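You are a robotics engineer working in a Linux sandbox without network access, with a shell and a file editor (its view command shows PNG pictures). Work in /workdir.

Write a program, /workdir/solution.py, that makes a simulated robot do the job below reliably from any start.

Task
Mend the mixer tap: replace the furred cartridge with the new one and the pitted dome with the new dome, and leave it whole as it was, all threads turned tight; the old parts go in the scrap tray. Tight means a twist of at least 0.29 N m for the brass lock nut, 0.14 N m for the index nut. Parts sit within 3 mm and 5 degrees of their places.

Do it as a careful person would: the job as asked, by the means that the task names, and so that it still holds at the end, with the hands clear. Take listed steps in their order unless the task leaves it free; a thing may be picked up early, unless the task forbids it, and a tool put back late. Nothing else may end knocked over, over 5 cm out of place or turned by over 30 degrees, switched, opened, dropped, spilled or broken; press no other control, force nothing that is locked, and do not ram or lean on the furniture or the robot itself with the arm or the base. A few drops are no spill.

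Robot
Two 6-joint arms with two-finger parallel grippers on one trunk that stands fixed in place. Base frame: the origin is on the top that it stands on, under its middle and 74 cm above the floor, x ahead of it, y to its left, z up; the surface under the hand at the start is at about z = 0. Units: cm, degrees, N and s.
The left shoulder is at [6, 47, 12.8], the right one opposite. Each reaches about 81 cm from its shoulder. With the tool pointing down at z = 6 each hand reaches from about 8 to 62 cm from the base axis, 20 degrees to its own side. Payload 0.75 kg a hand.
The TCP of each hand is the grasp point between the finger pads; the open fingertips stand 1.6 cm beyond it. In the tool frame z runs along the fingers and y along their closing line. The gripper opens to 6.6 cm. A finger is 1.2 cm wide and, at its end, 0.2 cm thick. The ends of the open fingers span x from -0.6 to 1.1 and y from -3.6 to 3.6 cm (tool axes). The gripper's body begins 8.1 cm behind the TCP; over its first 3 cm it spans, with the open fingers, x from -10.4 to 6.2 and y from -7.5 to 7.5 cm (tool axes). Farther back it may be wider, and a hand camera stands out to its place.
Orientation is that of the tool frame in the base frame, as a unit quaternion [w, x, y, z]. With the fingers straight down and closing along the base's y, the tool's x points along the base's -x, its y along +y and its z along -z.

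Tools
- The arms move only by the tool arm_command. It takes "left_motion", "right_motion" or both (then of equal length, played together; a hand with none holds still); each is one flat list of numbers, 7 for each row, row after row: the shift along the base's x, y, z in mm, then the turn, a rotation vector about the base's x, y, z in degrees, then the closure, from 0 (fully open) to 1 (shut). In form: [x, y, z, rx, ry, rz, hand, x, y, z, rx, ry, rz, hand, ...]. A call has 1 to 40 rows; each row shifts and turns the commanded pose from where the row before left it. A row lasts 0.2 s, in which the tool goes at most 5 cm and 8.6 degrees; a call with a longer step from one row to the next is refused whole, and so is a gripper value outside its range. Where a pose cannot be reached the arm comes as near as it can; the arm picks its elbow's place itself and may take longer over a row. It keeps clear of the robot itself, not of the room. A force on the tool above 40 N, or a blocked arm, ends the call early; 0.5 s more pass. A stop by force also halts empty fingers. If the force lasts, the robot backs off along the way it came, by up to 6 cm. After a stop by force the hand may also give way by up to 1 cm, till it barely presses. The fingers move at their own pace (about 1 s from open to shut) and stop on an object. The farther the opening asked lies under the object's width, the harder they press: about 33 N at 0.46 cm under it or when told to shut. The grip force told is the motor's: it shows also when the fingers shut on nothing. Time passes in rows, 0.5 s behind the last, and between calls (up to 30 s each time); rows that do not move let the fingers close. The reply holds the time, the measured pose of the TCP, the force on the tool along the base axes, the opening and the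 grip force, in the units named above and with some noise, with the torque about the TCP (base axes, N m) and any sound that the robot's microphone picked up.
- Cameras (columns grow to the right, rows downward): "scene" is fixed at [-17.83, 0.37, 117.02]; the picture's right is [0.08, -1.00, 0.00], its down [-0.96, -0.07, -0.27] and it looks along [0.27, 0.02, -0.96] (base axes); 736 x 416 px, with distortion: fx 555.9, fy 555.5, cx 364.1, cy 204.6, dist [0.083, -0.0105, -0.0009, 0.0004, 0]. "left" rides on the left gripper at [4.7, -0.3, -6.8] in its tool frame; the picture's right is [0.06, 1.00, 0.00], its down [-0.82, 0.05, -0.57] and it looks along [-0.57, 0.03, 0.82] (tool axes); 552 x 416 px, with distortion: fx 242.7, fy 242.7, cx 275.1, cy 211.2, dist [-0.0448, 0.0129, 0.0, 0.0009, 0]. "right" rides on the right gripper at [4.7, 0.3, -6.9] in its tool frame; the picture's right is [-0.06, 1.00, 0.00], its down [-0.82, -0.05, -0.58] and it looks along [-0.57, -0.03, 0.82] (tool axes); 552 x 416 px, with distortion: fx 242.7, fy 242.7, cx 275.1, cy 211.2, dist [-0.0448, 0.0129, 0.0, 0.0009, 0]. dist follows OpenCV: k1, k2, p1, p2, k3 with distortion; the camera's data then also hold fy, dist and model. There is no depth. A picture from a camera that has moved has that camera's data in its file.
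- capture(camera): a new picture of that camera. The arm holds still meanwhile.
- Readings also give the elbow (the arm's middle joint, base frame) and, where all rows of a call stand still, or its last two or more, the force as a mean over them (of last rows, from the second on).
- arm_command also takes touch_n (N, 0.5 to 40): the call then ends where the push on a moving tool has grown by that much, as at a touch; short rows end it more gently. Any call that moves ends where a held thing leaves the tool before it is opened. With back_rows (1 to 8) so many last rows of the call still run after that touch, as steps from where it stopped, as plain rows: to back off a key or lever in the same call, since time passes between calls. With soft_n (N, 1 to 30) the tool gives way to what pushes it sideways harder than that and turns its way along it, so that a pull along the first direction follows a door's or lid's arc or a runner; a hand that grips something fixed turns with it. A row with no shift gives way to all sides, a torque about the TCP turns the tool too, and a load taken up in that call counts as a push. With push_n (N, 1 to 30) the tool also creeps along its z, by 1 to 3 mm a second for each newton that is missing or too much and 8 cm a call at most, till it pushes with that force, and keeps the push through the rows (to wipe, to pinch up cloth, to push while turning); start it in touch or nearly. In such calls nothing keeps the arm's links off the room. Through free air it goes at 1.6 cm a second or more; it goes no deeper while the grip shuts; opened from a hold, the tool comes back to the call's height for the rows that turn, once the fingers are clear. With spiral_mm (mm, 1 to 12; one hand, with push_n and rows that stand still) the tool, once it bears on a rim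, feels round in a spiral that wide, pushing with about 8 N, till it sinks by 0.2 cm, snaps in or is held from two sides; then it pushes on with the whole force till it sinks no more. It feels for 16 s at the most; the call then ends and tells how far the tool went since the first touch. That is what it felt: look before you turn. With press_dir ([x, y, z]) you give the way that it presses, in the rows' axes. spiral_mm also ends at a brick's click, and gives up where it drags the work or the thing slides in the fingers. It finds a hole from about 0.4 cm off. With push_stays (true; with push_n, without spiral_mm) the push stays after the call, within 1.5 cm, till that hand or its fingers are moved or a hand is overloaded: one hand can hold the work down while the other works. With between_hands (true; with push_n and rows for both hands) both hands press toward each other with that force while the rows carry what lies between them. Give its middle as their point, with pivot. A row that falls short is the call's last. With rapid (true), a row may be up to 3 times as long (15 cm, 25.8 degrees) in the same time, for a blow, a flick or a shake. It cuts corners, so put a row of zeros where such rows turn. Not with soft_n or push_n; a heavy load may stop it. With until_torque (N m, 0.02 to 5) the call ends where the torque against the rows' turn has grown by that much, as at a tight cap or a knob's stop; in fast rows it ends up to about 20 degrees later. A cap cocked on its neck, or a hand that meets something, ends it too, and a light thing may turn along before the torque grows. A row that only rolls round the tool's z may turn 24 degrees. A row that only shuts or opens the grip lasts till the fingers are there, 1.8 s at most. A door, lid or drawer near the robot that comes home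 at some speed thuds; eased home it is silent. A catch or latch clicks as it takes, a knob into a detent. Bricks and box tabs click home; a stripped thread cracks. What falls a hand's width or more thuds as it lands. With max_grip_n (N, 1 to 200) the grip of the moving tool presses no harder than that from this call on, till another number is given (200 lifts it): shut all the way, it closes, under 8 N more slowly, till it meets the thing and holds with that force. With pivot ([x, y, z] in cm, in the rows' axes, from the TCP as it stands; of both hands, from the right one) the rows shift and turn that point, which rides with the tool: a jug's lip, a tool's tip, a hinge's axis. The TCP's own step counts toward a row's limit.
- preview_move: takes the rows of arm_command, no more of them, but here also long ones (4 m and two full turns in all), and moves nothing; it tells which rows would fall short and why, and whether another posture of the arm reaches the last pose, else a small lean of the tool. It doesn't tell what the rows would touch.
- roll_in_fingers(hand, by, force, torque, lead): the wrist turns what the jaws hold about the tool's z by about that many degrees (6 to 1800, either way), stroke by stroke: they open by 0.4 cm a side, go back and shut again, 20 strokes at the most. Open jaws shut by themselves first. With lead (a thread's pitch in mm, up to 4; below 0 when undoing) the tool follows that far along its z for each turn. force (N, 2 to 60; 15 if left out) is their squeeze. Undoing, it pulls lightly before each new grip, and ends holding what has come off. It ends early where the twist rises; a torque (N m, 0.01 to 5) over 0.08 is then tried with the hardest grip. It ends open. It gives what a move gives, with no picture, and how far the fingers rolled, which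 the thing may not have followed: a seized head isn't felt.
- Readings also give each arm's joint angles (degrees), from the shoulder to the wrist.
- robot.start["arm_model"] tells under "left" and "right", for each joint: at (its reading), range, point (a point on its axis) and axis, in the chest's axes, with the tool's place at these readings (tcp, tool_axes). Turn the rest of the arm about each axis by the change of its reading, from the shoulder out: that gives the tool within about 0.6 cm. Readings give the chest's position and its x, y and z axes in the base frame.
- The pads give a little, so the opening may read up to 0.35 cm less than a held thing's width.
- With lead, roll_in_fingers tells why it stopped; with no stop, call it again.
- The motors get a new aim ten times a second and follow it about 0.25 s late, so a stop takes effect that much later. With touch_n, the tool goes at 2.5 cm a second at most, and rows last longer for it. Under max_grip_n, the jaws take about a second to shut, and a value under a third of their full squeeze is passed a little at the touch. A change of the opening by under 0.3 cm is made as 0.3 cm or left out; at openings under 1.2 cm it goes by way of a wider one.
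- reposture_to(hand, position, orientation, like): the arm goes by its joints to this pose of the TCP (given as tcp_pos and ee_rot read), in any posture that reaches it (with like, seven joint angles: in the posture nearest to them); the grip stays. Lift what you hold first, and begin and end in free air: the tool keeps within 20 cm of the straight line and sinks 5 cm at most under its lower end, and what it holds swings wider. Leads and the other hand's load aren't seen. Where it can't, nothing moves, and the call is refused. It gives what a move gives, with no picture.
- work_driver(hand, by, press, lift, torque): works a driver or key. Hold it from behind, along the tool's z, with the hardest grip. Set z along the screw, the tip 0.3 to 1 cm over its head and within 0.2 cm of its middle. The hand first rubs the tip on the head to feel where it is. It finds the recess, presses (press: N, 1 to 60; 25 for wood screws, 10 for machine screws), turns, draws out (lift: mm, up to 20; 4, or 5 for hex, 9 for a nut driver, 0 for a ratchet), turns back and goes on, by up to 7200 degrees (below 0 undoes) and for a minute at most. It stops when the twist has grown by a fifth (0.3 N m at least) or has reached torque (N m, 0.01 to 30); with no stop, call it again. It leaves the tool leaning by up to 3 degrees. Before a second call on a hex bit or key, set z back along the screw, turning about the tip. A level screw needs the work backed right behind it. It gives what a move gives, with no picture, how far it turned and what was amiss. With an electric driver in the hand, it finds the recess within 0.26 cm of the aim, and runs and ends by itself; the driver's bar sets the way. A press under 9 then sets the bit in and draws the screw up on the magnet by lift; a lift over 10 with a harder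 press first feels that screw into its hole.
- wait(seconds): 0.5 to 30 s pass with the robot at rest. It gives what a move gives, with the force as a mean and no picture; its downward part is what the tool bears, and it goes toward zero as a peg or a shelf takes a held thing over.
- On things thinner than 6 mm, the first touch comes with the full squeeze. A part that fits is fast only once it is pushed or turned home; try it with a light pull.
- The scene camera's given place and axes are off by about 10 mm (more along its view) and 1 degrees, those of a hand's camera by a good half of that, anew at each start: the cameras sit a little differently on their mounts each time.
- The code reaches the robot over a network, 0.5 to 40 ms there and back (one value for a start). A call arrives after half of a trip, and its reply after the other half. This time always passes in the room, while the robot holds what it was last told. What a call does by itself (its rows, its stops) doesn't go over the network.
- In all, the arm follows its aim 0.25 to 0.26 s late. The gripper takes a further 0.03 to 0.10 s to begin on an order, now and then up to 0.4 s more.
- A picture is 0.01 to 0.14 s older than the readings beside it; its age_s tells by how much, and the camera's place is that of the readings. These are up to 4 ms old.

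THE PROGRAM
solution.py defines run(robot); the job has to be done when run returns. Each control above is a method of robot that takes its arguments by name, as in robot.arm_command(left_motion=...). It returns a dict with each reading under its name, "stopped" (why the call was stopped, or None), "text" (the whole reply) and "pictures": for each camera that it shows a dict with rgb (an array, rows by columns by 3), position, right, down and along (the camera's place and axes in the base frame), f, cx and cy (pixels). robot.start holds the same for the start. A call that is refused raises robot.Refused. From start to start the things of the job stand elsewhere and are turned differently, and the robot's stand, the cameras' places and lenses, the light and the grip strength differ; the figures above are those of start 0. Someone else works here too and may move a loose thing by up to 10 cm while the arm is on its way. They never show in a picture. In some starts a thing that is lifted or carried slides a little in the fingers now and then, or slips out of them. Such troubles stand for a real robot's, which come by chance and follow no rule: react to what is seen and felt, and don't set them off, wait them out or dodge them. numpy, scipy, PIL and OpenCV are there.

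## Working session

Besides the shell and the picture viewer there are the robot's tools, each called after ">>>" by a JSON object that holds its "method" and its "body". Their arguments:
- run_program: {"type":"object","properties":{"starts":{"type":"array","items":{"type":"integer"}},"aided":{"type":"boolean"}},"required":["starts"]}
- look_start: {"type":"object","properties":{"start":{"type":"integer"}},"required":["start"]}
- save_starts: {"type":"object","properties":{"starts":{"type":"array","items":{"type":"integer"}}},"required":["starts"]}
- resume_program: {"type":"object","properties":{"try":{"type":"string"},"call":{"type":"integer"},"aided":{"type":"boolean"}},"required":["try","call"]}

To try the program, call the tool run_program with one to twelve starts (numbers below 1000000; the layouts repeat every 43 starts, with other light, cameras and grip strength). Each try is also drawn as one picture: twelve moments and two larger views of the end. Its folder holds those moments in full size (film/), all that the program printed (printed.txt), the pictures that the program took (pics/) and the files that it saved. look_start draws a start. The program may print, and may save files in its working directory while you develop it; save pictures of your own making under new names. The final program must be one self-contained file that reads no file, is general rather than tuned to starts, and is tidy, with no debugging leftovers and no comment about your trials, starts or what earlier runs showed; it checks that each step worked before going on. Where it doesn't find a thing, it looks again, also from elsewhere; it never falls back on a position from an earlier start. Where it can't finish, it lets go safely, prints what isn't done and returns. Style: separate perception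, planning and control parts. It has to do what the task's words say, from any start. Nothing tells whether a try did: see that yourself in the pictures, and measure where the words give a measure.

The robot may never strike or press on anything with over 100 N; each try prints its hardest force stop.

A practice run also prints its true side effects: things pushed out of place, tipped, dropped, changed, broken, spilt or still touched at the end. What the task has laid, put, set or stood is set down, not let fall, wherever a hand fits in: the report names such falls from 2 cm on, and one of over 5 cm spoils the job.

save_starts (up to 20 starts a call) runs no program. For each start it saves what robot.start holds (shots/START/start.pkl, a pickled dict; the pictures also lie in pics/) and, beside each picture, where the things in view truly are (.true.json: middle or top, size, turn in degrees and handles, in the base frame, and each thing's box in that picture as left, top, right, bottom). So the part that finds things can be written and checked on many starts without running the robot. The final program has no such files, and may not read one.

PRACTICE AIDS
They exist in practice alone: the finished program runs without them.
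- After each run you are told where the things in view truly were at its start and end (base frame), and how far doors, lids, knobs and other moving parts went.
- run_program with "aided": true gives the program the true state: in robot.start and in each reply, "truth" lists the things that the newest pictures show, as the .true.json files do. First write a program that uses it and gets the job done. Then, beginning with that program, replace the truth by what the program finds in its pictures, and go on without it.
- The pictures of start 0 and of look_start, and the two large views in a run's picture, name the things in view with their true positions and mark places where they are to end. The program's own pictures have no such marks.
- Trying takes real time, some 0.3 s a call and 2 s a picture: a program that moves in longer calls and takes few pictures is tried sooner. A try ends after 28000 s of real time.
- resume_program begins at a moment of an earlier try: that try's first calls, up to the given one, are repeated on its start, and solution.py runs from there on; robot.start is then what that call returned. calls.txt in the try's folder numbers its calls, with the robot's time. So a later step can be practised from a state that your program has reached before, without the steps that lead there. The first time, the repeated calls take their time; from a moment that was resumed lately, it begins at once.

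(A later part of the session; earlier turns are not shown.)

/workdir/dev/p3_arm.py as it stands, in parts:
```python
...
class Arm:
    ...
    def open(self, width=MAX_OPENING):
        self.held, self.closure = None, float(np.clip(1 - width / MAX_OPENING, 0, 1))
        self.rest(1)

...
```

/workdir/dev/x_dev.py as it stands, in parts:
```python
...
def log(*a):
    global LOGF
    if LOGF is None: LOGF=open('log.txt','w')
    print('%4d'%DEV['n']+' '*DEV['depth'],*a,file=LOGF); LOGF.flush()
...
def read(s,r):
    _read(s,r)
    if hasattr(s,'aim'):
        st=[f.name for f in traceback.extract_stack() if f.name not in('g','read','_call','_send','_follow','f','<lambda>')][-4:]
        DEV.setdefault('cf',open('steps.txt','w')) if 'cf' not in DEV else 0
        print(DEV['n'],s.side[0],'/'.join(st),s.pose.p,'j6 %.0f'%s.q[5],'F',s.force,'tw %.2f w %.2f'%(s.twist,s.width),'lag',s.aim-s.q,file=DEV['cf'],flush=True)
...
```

>>> {"method": "run_program", "body": {"starts": [486,468,469,470,471,472,473,475,476,477,478,479]}}

```text
start 486: the program ran to its end; ended at 1670 s after 1375 calls; force stops 0; side effects: none; picture: runs/086_start486/film.png
truly, at the start (base frame, cm): new cartridge middle [32.0, 10.9, 5.0], turned 52.0 degrees; new dome middle [18.8, -0.1, 2.2], turned -117.0 degrees; tap lever middle [32.3, -2.0, 19.0], turned -150.0 degrees; index nut middle [34.0, -5.0, 20.5], turned -150.0 degrees; pitted dome middle [34.0, -5.0, 15.1], turned -150.0 degrees; mixer scrap top [40.9, -22.5, 0.4], turned -82.0 degrees; scrap tray middle [40.9, -22.5, 1.3], turned -82.0 degrees; tap leaflet middle [52.3, 33.4, 13.3], turned -110.0 degrees; large float middle [15.0, -29.0, 1.3], turned -79.0 degrees
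truly, at the end (base frame, cm): new cartridge middle [34.0, -5.0, 15.6], turned 33.0 degrees; new dome middle [34.1, -5.0, 15.1], turned 137.0 degrees; brass lock nut middle [34.0, -5.0, 14.7], turned -144.0 degrees; tap lever middle [32.3, -2.0, 19.0], turned -151.0 degrees; index nut middle [34.0, -5.0, 20.5], turned -81.0 degrees; furred cartridge middle [37.3, -19.7, 5.4], turned 164.0 degrees; pitted dome middle [43.3, -24.2, 2.6], turned -151.0 degrees; mixer scrap top [40.9, -22.5, 0.4], turned -82.0 degrees; tap leaflet middle [52.3, 33.4, 13.3], turned -110.0 degrees; large float middle [15.0, -29.0, 1.3], turned -79.0 degrees; small float middle [7.0, -65.0, 1.1], turned -7.0 degrees
The new cartridge doesn't sit in its place; trying again.
The lock nut is tightened to about 0.51 N m.
The index nut is tightened to about 0.24 N m.
The tap is mended.

start 468: the program ran to its end; ended at 1355 s after 1152 calls; force stops 0; side effects: none; picture: runs/086_start468/film.png
truly, at the start (base frame, cm): new cartridge middle [12.6, -3.8, 5.0], turned 123.0 degrees; new dome middle [37.0, -7.7, 2.2], turned 134.0 degrees; tap lever middle [22.3, 3.0, 19.0], turned -150.0 degrees; index nut middle [24.0, 0.0, 20.5], turned -150.0 degrees; pitted dome middle [24.0, 0.0, 15.1], turned -150.0 degrees; mixer scrap top [36.3, -23.4, 0.4], turned -150.0 degrees; tap leaflet middle [46.2, 30.5, 13.3], turned -76.0 degrees; scrap tray middle [36.3, -23.4, 1.3], turned -150.0 degrees; large float middle [5.0, -24.0, 1.3], turned -79.0 degrees
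truly, at the end (base frame, cm): new dome middle [24.0, -0.1, 15.1], turned 105.0 degrees; tap lever middle [22.4, 3.0, 19.0], turned -152.0 degrees; index nut middle [24.0, 0.0, 20.5], turned -83.0 degrees; furred cartridge middle [37.5, -18.9, 5.4], turned -179.0 degrees; pitted dome middle [35.4, -26.3, 2.6], turned 136.0 degrees; mixer scrap top [36.3, -23.4, 0.4], turned -150.0 degrees; tap leaflet middle [46.2, 30.5, 13.3], turned -76.0 degrees; scrap tray middle [36.3, -23.4, 1.3], turned -150.0 degrees; easing oil cap middle [66.0, -58.0, 15.2], turned -103.0 degrees
The lock nut is tightened to about 0.55 N m.
The index nut is tightened to about 0.29 N m.
The tap is mended.

start 469: the program ran to its end; ended at 1254 s after 1152 calls; force stops 0; side effects: none; picture: runs/086_start469/film.png
truly, at the start (base frame, cm): new cartridge middle [39.3, -4.2, 5.0], turned -111.0 degrees; new dome middle [19.3, -14.5, 2.2], turned -105.0 degrees; tap lever middle [12.3, 3.0, 19.0], turned -150.0 degrees; index nut middle [14.0, 0.0, 20.5], turned -150.0 degrees; pitted dome middle [14.0, 0.0, 15.1], turned -150.0 degrees; mixer scrap top [17.3, -27.2, 0.4], turned 95.0 degrees; tap leaflet middle [37.4, 37.1, 13.3], turned -83.0 degrees; scrap tray middle [17.3, -27.2, 1.3], turned 95.0 degrees; tap grease lid middle [54.0, -45.0, 4.2], turned -86.0 degrees
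truly, at the end (base frame, cm): new dome middle [14.0, 0.1, 15.1], turned -105.0 degrees; tap lever middle [12.3, 2.9, 19.0], turned -150.0 degrees; index nut middle [14.0, 0.0, 20.5], turned -91.0 degrees; furred cartridge middle [13.8, -24.2, 5.4], turned -135.0 degrees; pitted dome middle [19.8, -29.0, 2.6], turned 179.0 degrees; mixer scrap top [17.3, -27.2, 0.4], turned 95.0 degrees; tap leaflet middle [37.4, 37.1, 13.3], turned -83.0 degrees; easing oil cap middle [56.0, -58.0, 15.2], turned -103.0 degrees; tap grease lid middle [54.0, -45.0, 4.2], turned -86.0 degrees; easing oil can middle [56.0, -58.0, 8.0], turned -103.0 degrees; tap grease tub middle [54.0, -45.0, 2.4], turned -86.0 degrees; scrap tray middle [17.3, -27.2, 1.3], turned 95.0 degrees
The lock nut is tightened to about 0.47 N m.
The index nut is tightened to about 0.23 N m.
The tap is mended.

start 470: the program ran to its end; ended at 1329 s after 1142 calls; force stops 0; side effects: none; picture: runs/086_start470/film.png
truly, at the start (base frame, cm): new cartridge middle [43.9, -16.5, 5.0], turned 129.0 degrees; new dome middle [11.1, -6.4, 2.2], turned -102.0 degrees; tap lever middle [22.3, 3.0, 19.0], turned -150.0 degrees; index nut middle [24.0, 0.0, 20.5], turned -150.0 degrees; pitted dome middle [24.0, 0.0, 15.1], turned -150.0 degrees; mixer scrap top [19.7, -26.7, 0.4], turned -112.0 degrees; scrap tray middle [19.7, -26.7, 1.3], turned -112.0 degrees; tap leaflet middle [51.2, 33.7, 13.3], turned -71.0 degrees; large float middle [5.0, -24.0, 1.3], turned -79.0 degrees
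truly, at the end (base frame, cm): new dome middle [24.0, -0.1, 15.1], turned -133.0 degrees; tap lever middle [22.2, 2.9, 19.0], turned -149.0 degrees; index nut middle [24.0, 0.0, 20.5], turned -69.0 degrees; furred cartridge middle [17.9, -22.8, 5.4], turned -151.0 degrees; pitted dome middle [20.8, -29.4, 2.6], turned 163.0 degrees; mixer scrap top [19.7, -26.6, 0.4], turned -112.0 degrees; tap leaflet middle [51.2, 33.7, 13.3], turned -71.0 degrees; scrap tray middle [19.7, -26.6, 1.3], turned -112.0 degrees; easing oil cap middle [66.0, -58.0, 15.2], turned -103.0 degrees
The lock nut is tightened to about 0.47 N m.
The index nut is tightened to about 0.29 N m.
The tap is mended.

start 471: the program ran to its end; ended at 1283 s after 1134 calls; force stops 0; side effects: none; picture: runs/086_start471/film.png
truly, at the start (base frame, cm): new cartridge middle [21.8, -14.9, 5.0], turned -109.0 degrees; new dome middle [47.3, -13.8, 2.2], turned -57.0 degrees; tap lever middle [22.3, 3.0, 19.0], turned -150.0 degrees; index nut middle [24.0, 0.0, 20.5], turned -150.0 degrees; pitted dome middle [24.0, 0.0, 15.1], turned -150.0 degrees; mixer scrap top [21.5, -28.2, 0.4], turned -114.0 degrees; tap leaflet middle [40.6, 40.4, 13.3], turned -94.0 degrees; scrap tray middle [21.5, -28.2, 1.3], turned -114.0 degrees; large float middle [5.0, -24.0, 1.3], turned -79.0 degrees
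truly, at the end (base frame, cm): new dome middle [24.1, 0.0, 15.1], turned -27.0 degrees; tap lever middle [22.4, 3.0, 19.0], turned -152.0 degrees; index nut middle [24.0, 0.0, 20.5], turned -68.0 degrees; furred cartridge middle [19.9, -24.2, 5.4], turned -150.0 degrees; pitted dome middle [22.5, -31.1, 2.6], turned 165.0 degrees; mixer scrap top [21.5, -28.2, 0.4], turned -114.0 degrees; tap leaflet middle [40.6, 40.4, 13.3], turned -94.0 degrees; scrap tray middle [21.5, -28.2, 1.3], turned -114.0 degrees; easing oil cap middle [66.0, -58.0, 15.2], turned -103.0 degrees
The lock nut is tightened to about 0.49 N m.
The index nut is tightened to about 0.30 N m.
The tap is mended.

start 472: the program ran to its end; ended at 1312 s after 1144 calls; force stops 0; side effects: none; picture: runs/086_start472/film.png
truly, at the start (base frame, cm): new cartridge middle [11.8, 0.5, 5.0], turned -14.0 degrees; new dome middle [0.6, -12.0, 2.2], turned -42.0 degrees; tap lever middle [17.3, 3.0, 19.0], turned -150.0 degrees; index nut middle [19.0, 0.0, 20.5], turned -150.0 degrees; pitted dome middle [19.0, 0.0, 15.1], turned -150.0 degrees; mixer scrap top [18.9, -28.3, 0.4], turned 113.0 degrees; tap leaflet middle [35.1, 40.5, 13.3], turned -70.0 degrees; scrap tray middle [18.9, -28.3, 1.3], turned 113.0 degrees; large float middle [0.0, -24.0, 1.3], turned -79.0 degrees
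truly, at the end (base frame, cm): new dome middle [19.1, 0.0, 15.1], turned 18.0 degrees; tap lever middle [17.3, 2.9, 19.0], turned -150.0 degrees; index nut middle [19.0, 0.0, 20.5], turned -61.0 degrees; furred cartridge middle [20.8, -23.8, 5.4], turned -156.0 degrees; pitted dome middle [17.9, -30.9, 2.6], turned -164.0 degrees; mixer scrap top [18.9, -28.3, 0.4], turned 113.0 degrees; tap leaflet middle [35.1, 40.5, 13.3], turned -70.0 degrees; easing oil cap middle [61.0, -58.0, 15.2], turned -103.0 degrees; scrap tray middle [18.9, -28.3, 1.3], turned 113.0 degrees; tap grease lid middle [59.0, -45.0, 4.2], turned -86.0 degrees; easing oil can middle [61.0, -58.0, 8.0], turned -103.0 degrees; tap grease tub middle [59.0, -45.0, 2.4], turned -86.0 degrees
The lock nut is tightened to about 0.50 N m.
The new dome is not where it was; trying again.
The index nut is tightened to about 0.37 N m.
The tap is mended.

start 473: the program ran to its end; ended at 1174 s after 1110 calls; force stops 0; side effects: none; picture: runs/086_start473/film.png
truly, at the start (base frame, cm): new cartridge middle [7.4, -9.0, 5.0], turned -125.0 degrees; new dome middle [33.2, -14.1, 2.2], turned -94.0 degrees; tap lever middle [17.3, -2.0, 19.0], turned -150.0 degrees; index nut middle [19.0, -5.0, 20.5], turned -150.0 degrees; pitted dome middle [19.0, -5.0, 15.1], turned -150.0 degrees; mixer scrap top [26.5, -38.0, 0.4], turned -91.0 degrees; tap leaflet middle [41.9, 30.2, 13.3], turned -86.0 degrees; scrap tray middle [26.5, -38.0, 1.3], turned -91.0 degrees; large float middle [0.0, -29.0, 1.3], turned -79.0 degrees
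truly, at the end (base frame, cm): new dome middle [19.0, -4.9, 15.1], turned -94.0 degrees; tap lever middle [17.3, -2.0, 19.0], turned -150.0 degrees; index nut middle [19.0, -5.0, 20.5], turned -66.0 degrees; furred cartridge middle [23.3, -34.8, 5.4], turned 135.0 degrees; pitted dome middle [28.6, -40.2, 2.6], turned -180.0 degrees; mixer scrap top [26.5, -38.0, 0.4], turned -91.0 degrees; tap leaflet middle [41.9, 30.2, 13.3], turned -86.0 degrees; scrap tray middle [26.5, -38.0, 1.3], turned -91.0 degrees; easing oil cap middle [61.0, -63.0, 15.2], turned -103.0 degrees; tap grease lid middle [59.0, -50.0, 4.2], turned -86.0 degrees
The lock nut is tightened to about 0.58 N m.
The index nut is tightened to about 0.29 N m.
The tap is mended.

start 475: the program ran to its end; ended at 1347 s after 1156 calls; force stops 0; side effects: none; picture: runs/086_start475/film.png
truly, at the start (base frame, cm): new cartridge middle [11.9, 0.1, 5.0], turned -48.0 degrees; new dome middle [20.5, -13.1, 2.2], turned -108.0 degrees; tap lever middle [22.3, 3.0, 19.0], turned -150.0 degrees; index nut middle [24.0, 0.0, 20.5], turned -150.0 degrees; pitted dome middle [24.0, 0.0, 15.1], turned -150.0 degrees; mixer scrap top [32.3, -31.6, 0.4], turned -84.0 degrees; tap leaflet middle [42.8, 39.8, 13.3], turned -92.0 degrees; scrap tray middle [32.3, -31.6, 1.3], turned -84.0 degrees; large float middle [5.0, -24.0, 1.3], turned -79.0 degrees
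truly, at the end (base frame, cm): new dome middle [24.1, 0.0, 15.1], turned 57.0 degrees; tap lever middle [22.3, 2.9, 19.0], turned -149.0 degrees; index nut middle [24.0, 0.0, 20.5], turned -81.0 degrees; furred cartridge middle [29.0, -28.7, 5.4], turned 149.0 degrees; pitted dome middle [34.7, -33.3, 2.6], turned -165.0 degrees; mixer scrap top [32.3, -31.6, 0.4], turned -84.0 degrees; tap leaflet middle [42.8, 39.8, 13.3], turned -92.0 degrees; scrap tray middle [32.3, -31.6, 1.3], turned -84.0 degrees; easing oil cap middle [66.0, -58.0, 15.2], turned -103.0 degrees
The lock nut is tightened to about 0.60 N m.
The index nut is tightened to about 0.23 N m.
The tap is mended.

start 476: the program ran to its end; ended at 1312 s after 1206 calls; force stops 0; side effects: none; picture: runs/086_start476/film.png
truly, at the start (base frame, cm): new cartridge middle [9.5, -6.8, 5.0], turned 159.0 degrees; new dome middle [29.1, -22.3, 2.2], turned -59.0 degrees; tap lever middle [17.3, -2.0, 19.0], turned -150.0 degrees; index nut middle [19.0, -5.0, 20.5], turned -150.0 degrees; pitted dome middle [19.0, -5.0, 15.1], turned -150.0 degrees; mixer scrap top [26.9, -38.0, 0.4], turned -81.0 degrees; scrap tray middle [26.9, -38.0, 1.3], turned -81.0 degrees; tap leaflet middle [45.7, 16.8, 13.3], turned -91.0 degrees; large float middle [0.0, -29.0, 1.3], turned -79.0 degrees
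truly, at the end (base frame, cm): new dome middle [19.0, -5.0, 15.1], turned -27.0 degrees; tap lever middle [17.3, -2.0, 19.0], turned -151.0 degrees; index nut middle [19.0, -5.0, 20.5], turned -78.0 degrees; furred cartridge middle [23.3, -35.3, 5.4], turned 150.0 degrees; pitted dome middle [29.2, -39.6, 2.6], turned 106.0 degrees; mixer scrap top [26.9, -38.0, 0.4], turned -81.0 degrees; scrap tray middle [26.9, -38.0, 1.3], turned -81.0 degrees; easing oil cap middle [61.0, -63.0, 15.2], turned -103.0 degrees; tap leaflet middle [45.7, 16.8, 13.3], turned -91.0 degrees; tap grease lid middle [59.0, -50.0, 4.2], turned -86.0 degrees; tap grease tub middle [59.0, -50.0, 2.4], turned -86.0 degrees
The lock nut is tightened to about 0.51 N m.
The part left the fingers; trying again.
The index nut is tightened to about 0.27 N m.
The tap is mended.

start 477: the program ran to its end; ended at 1311 s after 1229 calls; force stops 0; side effects: none; picture: runs/086_start477/film.png
truly, at the start (base frame, cm): new cartridge middle [51.4, -23.1, 5.0], turned -119.0 degrees; new dome middle [10.9, -18.7, 2.2], turned -50.0 degrees; tap lever middle [27.3, -2.0, 19.0], turned -150.0 degrees; index nut middle [29.0, -5.0, 20.5], turned -150.0 degrees; pitted dome middle [29.0, -5.0, 15.1], turned -150.0 degrees; mixer scrap top [24.8, -37.7, 0.4], turned -87.0 degrees; tap leaflet middle [41.5, 27.5, 13.3], turned -83.0 degrees; scrap tray middle [24.8, -37.7, 1.3], turned -87.0 degrees; large float middle [10.0, -29.0, 1.3], turned -79.0 degrees
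truly, at the end (base frame, cm): new dome middle [29.0, -5.1, 15.1], turned -64.0 degrees; tap lever middle [27.3, -2.1, 19.0], turned -150.0 degrees; index nut middle [29.0, -5.0, 20.5], turned -92.0 degrees; furred cartridge middle [27.8, -34.5, 5.4], turned -167.0 degrees; pitted dome middle [22.9, -40.3, 2.6], turned -76.0 degrees; mixer scrap top [24.8, -37.7, 0.4], turned -87.0 degrees; tap leaflet middle [41.5, 27.5, 13.3], turned -83.0 degrees; scrap tray middle [24.8, -37.7, 1.3], turned -87.0 degrees; large float middle [10.0, -29.0, 1.3], turned -79.0 degrees
The lock nut is tightened to about 0.54 N m.
The index nut is tightened to about 0.23 N m.
The tap is mended.

start 478: the program ran to its end; ended at 1354 s after 1153 calls; force stops 0; side effects: none; picture: runs/086_start478/film.png
truly, at the start (base frame, cm): new cartridge middle [14.2, -2.5, 5.0], turned -118.0 degrees; new dome middle [39.3, -8.5, 2.2], turned -95.0 degrees; tap lever middle [22.3, 3.0, 19.0], turned -150.0 degrees; index nut middle [24.0, 0.0, 20.5], turned -150.0 degrees; pitted dome middle [24.0, 0.0, 15.1], turned -150.0 degrees; mixer scrap top [20.2, -24.7, 0.4], turned -51.0 degrees; scrap tray middle [20.2, -24.7, 1.3], turned -51.0 degrees; tap leaflet middle [53.5, 33.7, 13.3], turned -99.0 degrees; large float middle [5.0, -24.0, 1.3], turned -79.0 degrees
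truly, at the end (base frame, cm): new dome middle [23.9, -0.1, 15.1], turned -114.0 degrees; tap lever middle [22.2, 2.9, 19.0], turned -149.0 degrees; index nut middle [24.0, 0.0, 20.5], turned -66.0 degrees; furred cartridge middle [20.7, -20.1, 5.4], turned -135.0 degrees; pitted dome middle [19.9, -27.6, 2.6], turned -44.0 degrees; mixer scrap top [20.2, -24.7, 0.4], turned -51.0 degrees; tap leaflet middle [53.5, 33.7, 13.3], turned -99.0 degrees; easing oil cap middle [66.0, -58.0, 15.2], turned -103.0 degrees; scrap tray middle [20.2, -24.7, 1.3], turned -51.0 degrees
The lock nut is tightened to about 0.61 N m.
The index nut is tightened to about 0.34 N m.
The tap is mended.

start 479: the program ran to its end; ended at 1204 s after 1115 calls; force stops 0; side effects: none; picture: runs/086_start479/film.png
truly, at the start (base frame, cm): new cartridge middle [29.4, -24.8, 5.0], turned 125.0 degrees; new dome middle [6.8, -9.8, 2.2], turned -20.0 degrees; tap lever middle [17.3, -2.0, 19.0], turned -150.0 degrees; index nut middle [19.0, -5.0, 20.5], turned -150.0 degrees; pitted dome middle [19.0, -5.0, 15.1], turned -150.0 degrees; mixer scrap top [16.5, -29.1, 0.4], turned -95.0 degrees; tap leaflet middle [46.9, 30.6, 13.3], turned -78.0 degrees; scrap tray middle [16.5, -29.1, 1.3], turned -95.0 degrees; large float middle [0.0, -29.0, 1.3], turned -79.0 degrees
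truly, at the end (base frame, cm): new dome middle [19.0, -5.0, 15.1], turned 86.0 degrees; tap lever middle [17.3, -2.0, 19.0], turned -151.0 degrees; index nut middle [19.0, -5.0, 20.5], turned -67.0 degrees; furred cartridge middle [20.0, -26.3, 5.4], turned 179.0 degrees; pitted dome middle [14.3, -31.0, 2.6], turned 165.0 degrees; mixer scrap top [16.5, -29.1, 0.4], turned -95.0 degrees; tap leaflet middle [46.9, 30.6, 13.3], turned -78.0 degrees; easing oil cap middle [61.0, -63.0, 15.2], turned -103.0 degrees; scrap tray middle [16.5, -29.1, 1.3], turned -95.0 degrees; tap grease lid middle [59.0, -50.0, 4.2], turned -86.0 degrees; tap grease tub middle [59.0, -50.0, 2.4], turned -86.0 degrees
The lock nut is tightened to about 0.48 N m.
The index nut is not where it was; trying again.
The index nut is tightened to about 0.35 N m.
The tap is mended.
```

```bash
cd /workdir/runs; awk '/> install new cartridge/,/> install lock nut/' 086_start486/log.txt | grep -v "   find " | cut -c1-230
```

```text
 483 > install new cartridge
 483  > pick new cartridge
 483   plan_pick right new cartridge [31.55 12.2  -0.14]/-0 False -> None
 483   plan_pick left new cartridge [31.55 12.2  -0.14]/-0 False -> [31.55 12.2   5.36]/y-105/t20 room 2.1
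 483   USE left
 492   fit_fingers . 6.60 -> 0.99
 492   > calibrate [34.09 -3.83  0.  ]/2 0.30 shape 0.00
 508    fit_tap [., ., .] shape 0.00 -> None [1, 1, 1, 1] q 3 [ 0.74 -0.5  -1.02 -0.8   0.96 -2.79  0.24 -0.24 -1.06 -1.07  0.9  -0.16] [34.11 -3.93  1.67]
 508    fit_tap [., ., .] shape 0.00 -> None [3, 3, 3, 2] q 9 [-0.26  0.46 -0.95  0.9  -0.46 -2.85  0.26 -0.21 -1.04 -1.25  0.73 -0.17] [34.32 -4.37 -0.09]
 508    fit_tap [., ., .] shape 0.00 -> None [3, 3, 3, 2] q 10 [-0.44  0.47 -0.8   1.07 -0.84 -2.81  0.25 -0.21 -1.04 -1.22  0.73 -0.17] [34.36 -4.56 -0.25]
 528    fit_tap [., ., .] shape 0.00 1.50 9 -> None [3, 3, 3, 2, 4, 2, 2, 3, 4, 3] q 28 [-0.76  0.21 -0.41  1.33 -1.46 -2.78  0.25 -0.2  -1.03 -1.21  0.7  -0.16] [34.41 -4.95 -0.49]
 528    fit_tap [., ., .] shape 0.00 0.80 3 -> None [3, 3, 3, 2, 4, 2, 2, 3, 4, 3] q 26 [-0.79  0.24 -0.46  1.44 -1.31 -2.82  0.25 -0.2  -1.04 -1.22  0.69 -0.18] [34.41 -4.84 -0.48]
 528   swing 2.16 -> None
 528   > stand_up new cartridge
 528    > locate new cartridge
 528     > seek_standing new cartridge [31.55 12.2  -0.14]/-0
 532   plan_pick right new cartridge [31.57 12.03 -0.04]/0 False -> None
 532   plan_pick left new cartridge [31.57 12.03 -0.04]/0 False -> [31.57 12.03  5.46]/y-105/t20 room 2.3
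 532   plan_pick left new cartridge [31.57 12.03 -0.04]/0 -> [31.57 12.03  5.46]/y-105/t20 room 2.3
 532   > grip new cartridge [31.57 12.03 -0.04]/0 [31.57 12.03  5.46]/y-105/t20 5.07
 537    measure new cartridge [31.57 12.03 -0.04]/0 3.00 -> [31.44 11.86 -0.01]/-0
 545    slide [31.44 11.86  5.49]/y-105/t20 4.00 -> 0.03 p [31.53 11.82  5.51] F [0.6 0.5 1.7]
 552    close 30.00 -> 3.37
 555   inspect -> True new cartridge hold [1.55 0.03 4.96] pitch 16.5 s0.68
 555  > mount new cartridge
 555   plan_put [34.09 -3.83 10.6 ] None -> [34.09 -3.83 10.6 ]/75
 555   > lower_onto_tap .
 560    inspect -> True new cartridge hold [1.53 0.03 4.92] pitch 15.9 s0.79
 574    settle slow 14 [ 0.09 -0.    0.3 ] elbow 23
 578    slide [34.2  -3.89 18.25]/y-30/t16 6.00 -> 0.70 p [34.19 -3.9  18.95] F [ 4.  -6.5 11.5]
 580    slide [34.2  -3.89 19.55]/y-30/t16 25.00 -> -1.00 p [34.17 -3.92 20.55] F [-4.8  8.8 -3.7]
 582    inspect -> True new cartridge hold [1.83 0.01 4.84] pitch 20.9 s0.82
 599    slide [34.08 -3.81 18.27]/y-30/t21 6.00 -> 0.35 p [34.03 -3.84 18.62] F [ 2.9 -5.6 10.8]
 606    slide [34.08 -3.81 15.27]/y-30/t21 8.00 -> 2.99 p [33.93 -3.78 18.27] F [  6.6 -11.7  19.4]
 608   > sits new cartridge
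 624    find_leaning [64, 65, 66] [34.08 -3.92 13.03]/121 s0.76 tilt 3 dir 136 mid [33.91 -3.75 18.02] []
 624    see_on_tap new cartridge -> [34.08 -3.92 13.03]/121 s0.61
 624   USE right
 627   > push_home new cartridge
 647    slide [34.09 -3.83 16.8 ]/y57/t0 28.00 -> 3.73 p [33.66 -3.65 20.53] F [-1.1  1.6 31.3]
 649   > sits new cartridge
 653    see_on_tap new cartridge -> [33.99 -3.86 10.91]/121 s0.31
 653   !! TROUBLE in mount the new cartridge doesn't sit in its place p [33.63 -3.61 18.76] w 5.07
 653  > free_hand
 657  > detach new cartridge
 657   > grip_on_tap new cartridge 56.94
 672    find_leaning [68, 69, 70] [34.16 -3.89 12.84]/121 s0.70 tilt 8 dir 143 mid [33.57 -3.45 17.79] []
 672    see_on_tap new cartridge -> [34.16 -3.89 12.84]/121 s0.31
 684    slide [33.52 -3.4  18.29]/y-219/t8 4.00 -> 0.03 p [33.56 -3.22 18.32] F [ 6.1 11.6  3.2]
 687    close 30.00 -> 3.35
 699   slide [33.53 -3.49 19.75]/y-219/t9 30.00 -> -2.36 p [33.82 -3.97 22.11] F [-0.3 -0.7 -3.8]
 702   inspect -> True new cartridge hold [-0.12 -0.02  5.6 ] pitch -0.8 s0.75
 702  > mount new cartridge
 702   plan_put [34.09 -3.83 10.6 ] None -> [34.09 -3.83 10.6 ]/30
 702   > lower_onto_tap .
 707    inspect -> True new cartridge hold [-0.11 -0.02  5.57] pitch -0.9 s0.80
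 720    slide [34.08 -3.85 18.68]/y50/t1 6.00 -> 0.34 p [34.03 -3.88 19.02] F [ 2.8  4.6 11.4]
 740    slide [34.08 -3.85 15.68]/y50/t1 22.00 -> 0.50 p [34.04 -3.91 16.17] F [-6.  -6.  25.1]
 742   > sits new cartridge
 746    see_on_tap new cartridge -> [34.05 -3.86 10.68]/121 s0.75
 746 > install lock nut
```

```bash
cd /workdir/runs; for f in 0[5-8]*_start*/log.txt; do grep -H -B3 -A5 "> push_home new cartridge" $f | grep "see_on_tap\|slide\|TROUBLE" | cut -c1-190; done | tail -n 70
```

```text
050_start185/log.txt- 597    see_on_tap new cartridge -> [34.06 -3.81 13.38]/122 s0.66 TRUE [33.9 -4.9 13.4] tilt 0 err [ 0.06 -0.11 -0.02]
050_start185/log.txt- 638    slide [34.1 -3.8 16.8]/y57/t0 28.00 -> 0.55 p [34.13 -3.88 17.35] F [ 3.8  4.3 36. ]
050_start185/log.txt- 644    see_on_tap new cartridge -> [34.04 -3.83 10.57]/122 s0.75 TRUE [34.  -5.  10.6] tilt 0 err [-0.06 -0.03 -0.03]
052_start228/log.txt- 596    see_on_tap new cartridge -> [34.05 -3.86 12.67]/122 s0.60 TRUE [34.  -5.  12.8] tilt 0 err [ 0.02 -0.11 -0.13]
052_start228/log.txt- 636    slide [34.03 -3.75 16.8 ]/y57/t0 28.00 -> 0.57 p [34.06 -3.74 17.37] F [ 1.7  1.7 32.5]
052_start228/log.txt- 642    see_on_tap new cartridge -> [34.   -3.8  10.59]/122 s0.71 TRUE [34.  -5.  10.6] tilt 0 err [-0.03 -0.04 -0.01]
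054_start271/log.txt- 648    see_on_tap new cartridge -> [33.95 -3.75 13.46]/121 s0.51 TRUE [34.  -5.  13.5] tilt 0 err [-0.02  0.01 -0.04]
054_start271/log.txt- 694    slide [33.97 -3.76 16.8 ]/y57/t0 28.00 -> 0.59 p [33.94 -3.98 17.39] F [ 1.5  1.5 33.1]
054_start271/log.txt- 700    see_on_tap new cartridge -> [33.93 -3.79 10.56]/121 s0.72 TRUE [34.  -5.  10.6] tilt 0 err [-0.04 -0.04 -0.04]
055_start314/log.txt- 658    see_on_tap new cartridge -> [33.98 -3.79 11.16]/121 s0.62 TRUE [34.  -4.9 11.1] tilt 1 err [-0.07 -0.07  0.06]
055_start314/log.txt- 689    slide [34.05 -3.81 16.8 ]/y57/t0 28.00 -> 0.59 p [34.09 -3.78 17.39] F [ 2.1  4.6 33.9]
055_start314/log.txt- 695    see_on_tap new cartridge -> [34.01 -3.86 10.63]/121 s0.76 TRUE [34.  -4.9 10.6] tilt 0 err [-0.04 -0.14  0.03]
055_start357/log.txt- 594    see_on_tap new cartridge -> [34.05 -3.78 13.31]/121 s0.61 TRUE [34.  -4.9 13.4] tilt 1 err [-0.02 -0.09 -0.09]
055_start357/log.txt- 635    slide [34.07 -3.79 16.8 ]/y57/t0 28.00 -> 0.59 p [34.1  -3.94 17.39] F [ 0.  -0.6 32.9]
055_start357/log.txt- 641    see_on_tap new cartridge -> [34.   -3.83 10.57]/121 s0.75 TRUE [34.  -4.9 10.6] tilt 0 err [-0.07 -0.14 -0.03]
057_start400/log.txt- 608    see_on_tap new cartridge -> [34.02 -3.79 13.42]/121 s0.65 TRUE [34.  -4.9 13.4] tilt 1 err [-0.03 -0.08  0.02]
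057_start400/log.txt- 652    slide [34.05 -3.81 16.8 ]/y57/t0 28.00 -> 0.61 p [34.09 -3.88 17.41] F [-3.3 -2.9 31.3]
057_start400/log.txt- 658    see_on_tap new cartridge -> [34.   -3.83 10.62]/121 s0.75 TRUE [34.  -4.9 10.6] tilt 0 err [-0.06 -0.12  0.02]
082_start400/log.txt- 695    see_on_tap new cartridge -> [34.01 -3.79 13.39]/121 s0.68 TRUE [34.  -4.9 13.5] tilt 0 err [-0.01 -0.11 -0.11]
082_start400/log.txt- 733    slide [34.02 -3.78 16.8 ]/y57/t0 28.00 -> 0.58 p [33.96 -3.84 17.38] F [ 0.7  3.4 36.5]
082_start400/log.txt- 739    see_on_tap new cartridge -> [33.98 -3.84 10.69]/121 s0.73 TRUE [34.  -5.  10.6] tilt 0 err [-0.04 -0.05  0.09]
083_start400/log.txt-1069    see_on_tap new cartridge -> [34.13 -3.8  13.35]/121 s0.65 TRUE [34.  -5.  13.5] tilt 1 err [ 0.04  0.   -0.15]
083_start400/log.txt-1105    slide [34.09 -3.8  16.8 ]/y-13/t0 28.00 -> 0.57 p [34.17 -3.86 17.37] F [ 1.8  2.5 34.7]
083_start400/log.txt-1111    see_on_tap new cartridge -> [34.01 -3.78 10.59]/121 s0.73 TRUE [34.  -5.  10.6] tilt 0 err [-0.08  0.02 -0.01]
086_start486/log.txt- 624    see_on_tap new cartridge -> [34.08 -3.92 13.03]/121 s0.61
086_start486/log.txt- 647    slide [34.09 -3.83 16.8 ]/y57/t0 28.00 -> 3.73 p [33.66 -3.65 20.53] F [-1.1  1.6 31.3]
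086_start486/log.txt- 653    see_on_tap new cartridge -> [33.99 -3.86 10.91]/121 s0.31
086_start486/log.txt- 653   !! TROUBLE in mount the new cartridge doesn't sit in its place p [33.63 -3.61 18.76] w 5.07
```

```bash
cd /workdir/runs; python3 - <<'EOF'
import glob,re,collections
import numpy as np
S=collections.defaultdict(list)
for f in sorted(glob.glob('0[6-8]*_start*/log.txt')):
    L=open(f).read().split('\n')
    for i,l in enumerate(L):
        if '> sits ' in l:
            for k in L[i+1:i+5]:
                m=re.search(r'see_on_tap (.*?) -> \[\s*\S+\s+\S+\s+(\S+)\s*\].* s(\d\.\d+)',k)
                if m: S[m[1]].append((float(m[3]),float(m[2]),f[:13])); break
for n,v in S.items():
    v.sort(); print(n,len(v),'median',np.median([a[0] for a in v]),np.median([a[1] for a in v]),v[:6])
EOF
grep -h -A3 "> push_home lever" 08*_start*/log.txt | grep slide | cut -c1-150 | tail -n 20
```

```text
new cartridge 63 median 0.72 10.66 [(0.31, 10.91, '086_start486/'), (0.61, 13.03, '086_start486/'), (0.65, 13.35, '083_start400/'), (0.68, 10.61, '081_start433/'), (0.68, 10.61, '086_start476/'), (0.68, 10.63, '065_start325/')]
lock nut 59 median 0.68 12.99 [(0.62, 12.97, '083_start406/'), (0.62, 13.0, '083_start408/'), (0.62, 13.14, '086_start473/'), (0.64, 12.93, '065_start406/'), (0.64, 12.99, '081_start432/'), (0.64, 12.99, '084_start417/')]
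new dome 57 median 0.49 12.81 [(0.36, 12.88, '078_start422/'), (0.36, 13.04, '083_start407/'), (0.38, 12.8, '081_start434/'), (0.4, 12.98, '065_start325/'), (0.43, 12.76, '083_start413/'), (0.43, 12.82, '086_start473/')]
lever 107 median 0.59 17.32 [(0.47, 17.43, '078_start428/'), (0.49, 17.36, '065_start360/'), (0.5, 17.24, '086_start473/'), (0.5, 17.25, '065_start360/'), (0.5, 17.31, '078_start428/'), (0.5, 17.42, '086_start473/')]
index nut 51 median 0.74 19.74 [(0.58, 19.71, '065_start325/'), (0.6, 19.81, '065_start363/'), (0.61, 19.78, '065_start360/'), (0.64, 19.74, '084_start415/'), (0.65, 19.73, '084_start414/'), (0.65, 19.77, '082_start404/')]
1981    slide [18.91 -4.79 20.7 ]/y-216/t0 28.00 -> 0.66 p [18.88 -4.8  21.36] F [-2.  -3.8 18.2]
 948    slide [23.92  0.1  20.7 ]/y69/t0 28.00 -> 0.61 p [23.94  0.09 21.31] F [-0.2 -2.7 16.9]
1402    slide [28.87 -4.43 20.7 ]/y-213/t0 28.00 -> 0.67 p [28.77 -4.4  21.37] F [ 1.8  4.4 25.2]
2158    slide [23.91 -4.8  20.7 ]/y-263/t0 28.00 -> 0.61 p [23.98 -4.84 21.31] F [ 0.  -1.2 22. ]
1137    slide [28.86 -5.25 20.7 ]/y-218/t0 28.00 -> 0.63 p [28.75 -5.24 21.33] F [-0.3  3.9 19.6]
1188    slide [18.89  0.78 20.7 ]/y-261/t0 28.00 -> 0.63 p [18.94  0.83 21.33] F [ 0.7  5.4 20.7]
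1108    slide [19.02 -5.19 20.7 ]/y-264/t0 28.00 -> 0.63 p [19.03 -5.24 21.33] F [ 1.   1.2 21.1]
1267    slide [23.98 -0.15 20.7 ]/y-217/t0 28.00 -> 0.61 p [23.98 -0.2  21.31] F [-2.2 -6.4 15.6]
 896    slide [24.   -0.24 20.7 ]/y-215/t0 28.00 -> 0.61 p [24.04 -0.24 21.31] F [ 1.2  4.2 26.4]
 909    slide [13.92 -0.31 20.7 ]/y-216/t0 28.00 -> 0.65 p [13.92 -0.32 21.35] F [-1.6 -7.3 16.3]
 883    slide [23.93  0.28 20.7 ]/y-214/t0 28.00 -> 0.62 p [23.88  0.33 21.32] F [ 1.3  5.4 21.1]
 864    slide [24.03 -0.14 20.7 ]/y-216/t0 28.00 -> 0.61 p [23.99 -0.22 21.31] F [-3.6 -6.9 14.2]
 881    slide [18.91  0.21 20.7 ]/y-215/t0 28.00 -> 0.59 p [18.94  0.19 21.29] F [ 2.4  5.1 24.1]
 857    slide [19.04 -5.2  20.7 ]/y-217/t0 28.00 -> 0.64 p [19.04 -5.17 21.34] F [ 0.9  1.5 23.8]
 882    slide [24.04  0.16 20.7 ]/y-263/t0 28.00 -> 0.62 p [24.05  0.12 21.32] F [-2.1 -3.2 19.9]
 928    slide [18.97 -4.94 20.7 ]/y-216/t0 28.00 -> 0.64 p [18.97 -4.9  21.34] F [ 0.3  2.9 24.5]
 958    slide [28.84 -5.18 20.7 ]/y-220/t0 28.00 -> 0.68 p [28.76 -5.2  21.38] F [ 0.  -0.5 18.7]
 881    slide [24.   -0.14 20.7 ]/y-219/t0 28.00 -> 0.59 p [24.05 -0.24 21.29] F [ 2.4  5.1 19.5]
 850    slide [18.93 -5.17 20.7 ]/y-216/t0 28.00 -> 0.63 p [18.89 -5.21 21.33] F [ 0.1  2.3 20.9]
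1111    slide [34.09 -3.83 20.7 ]/y-263/t0 28.00 -> 0.66 p [34.15 -3.8  21.36] F [-2.6 -5.9 17.9]
```

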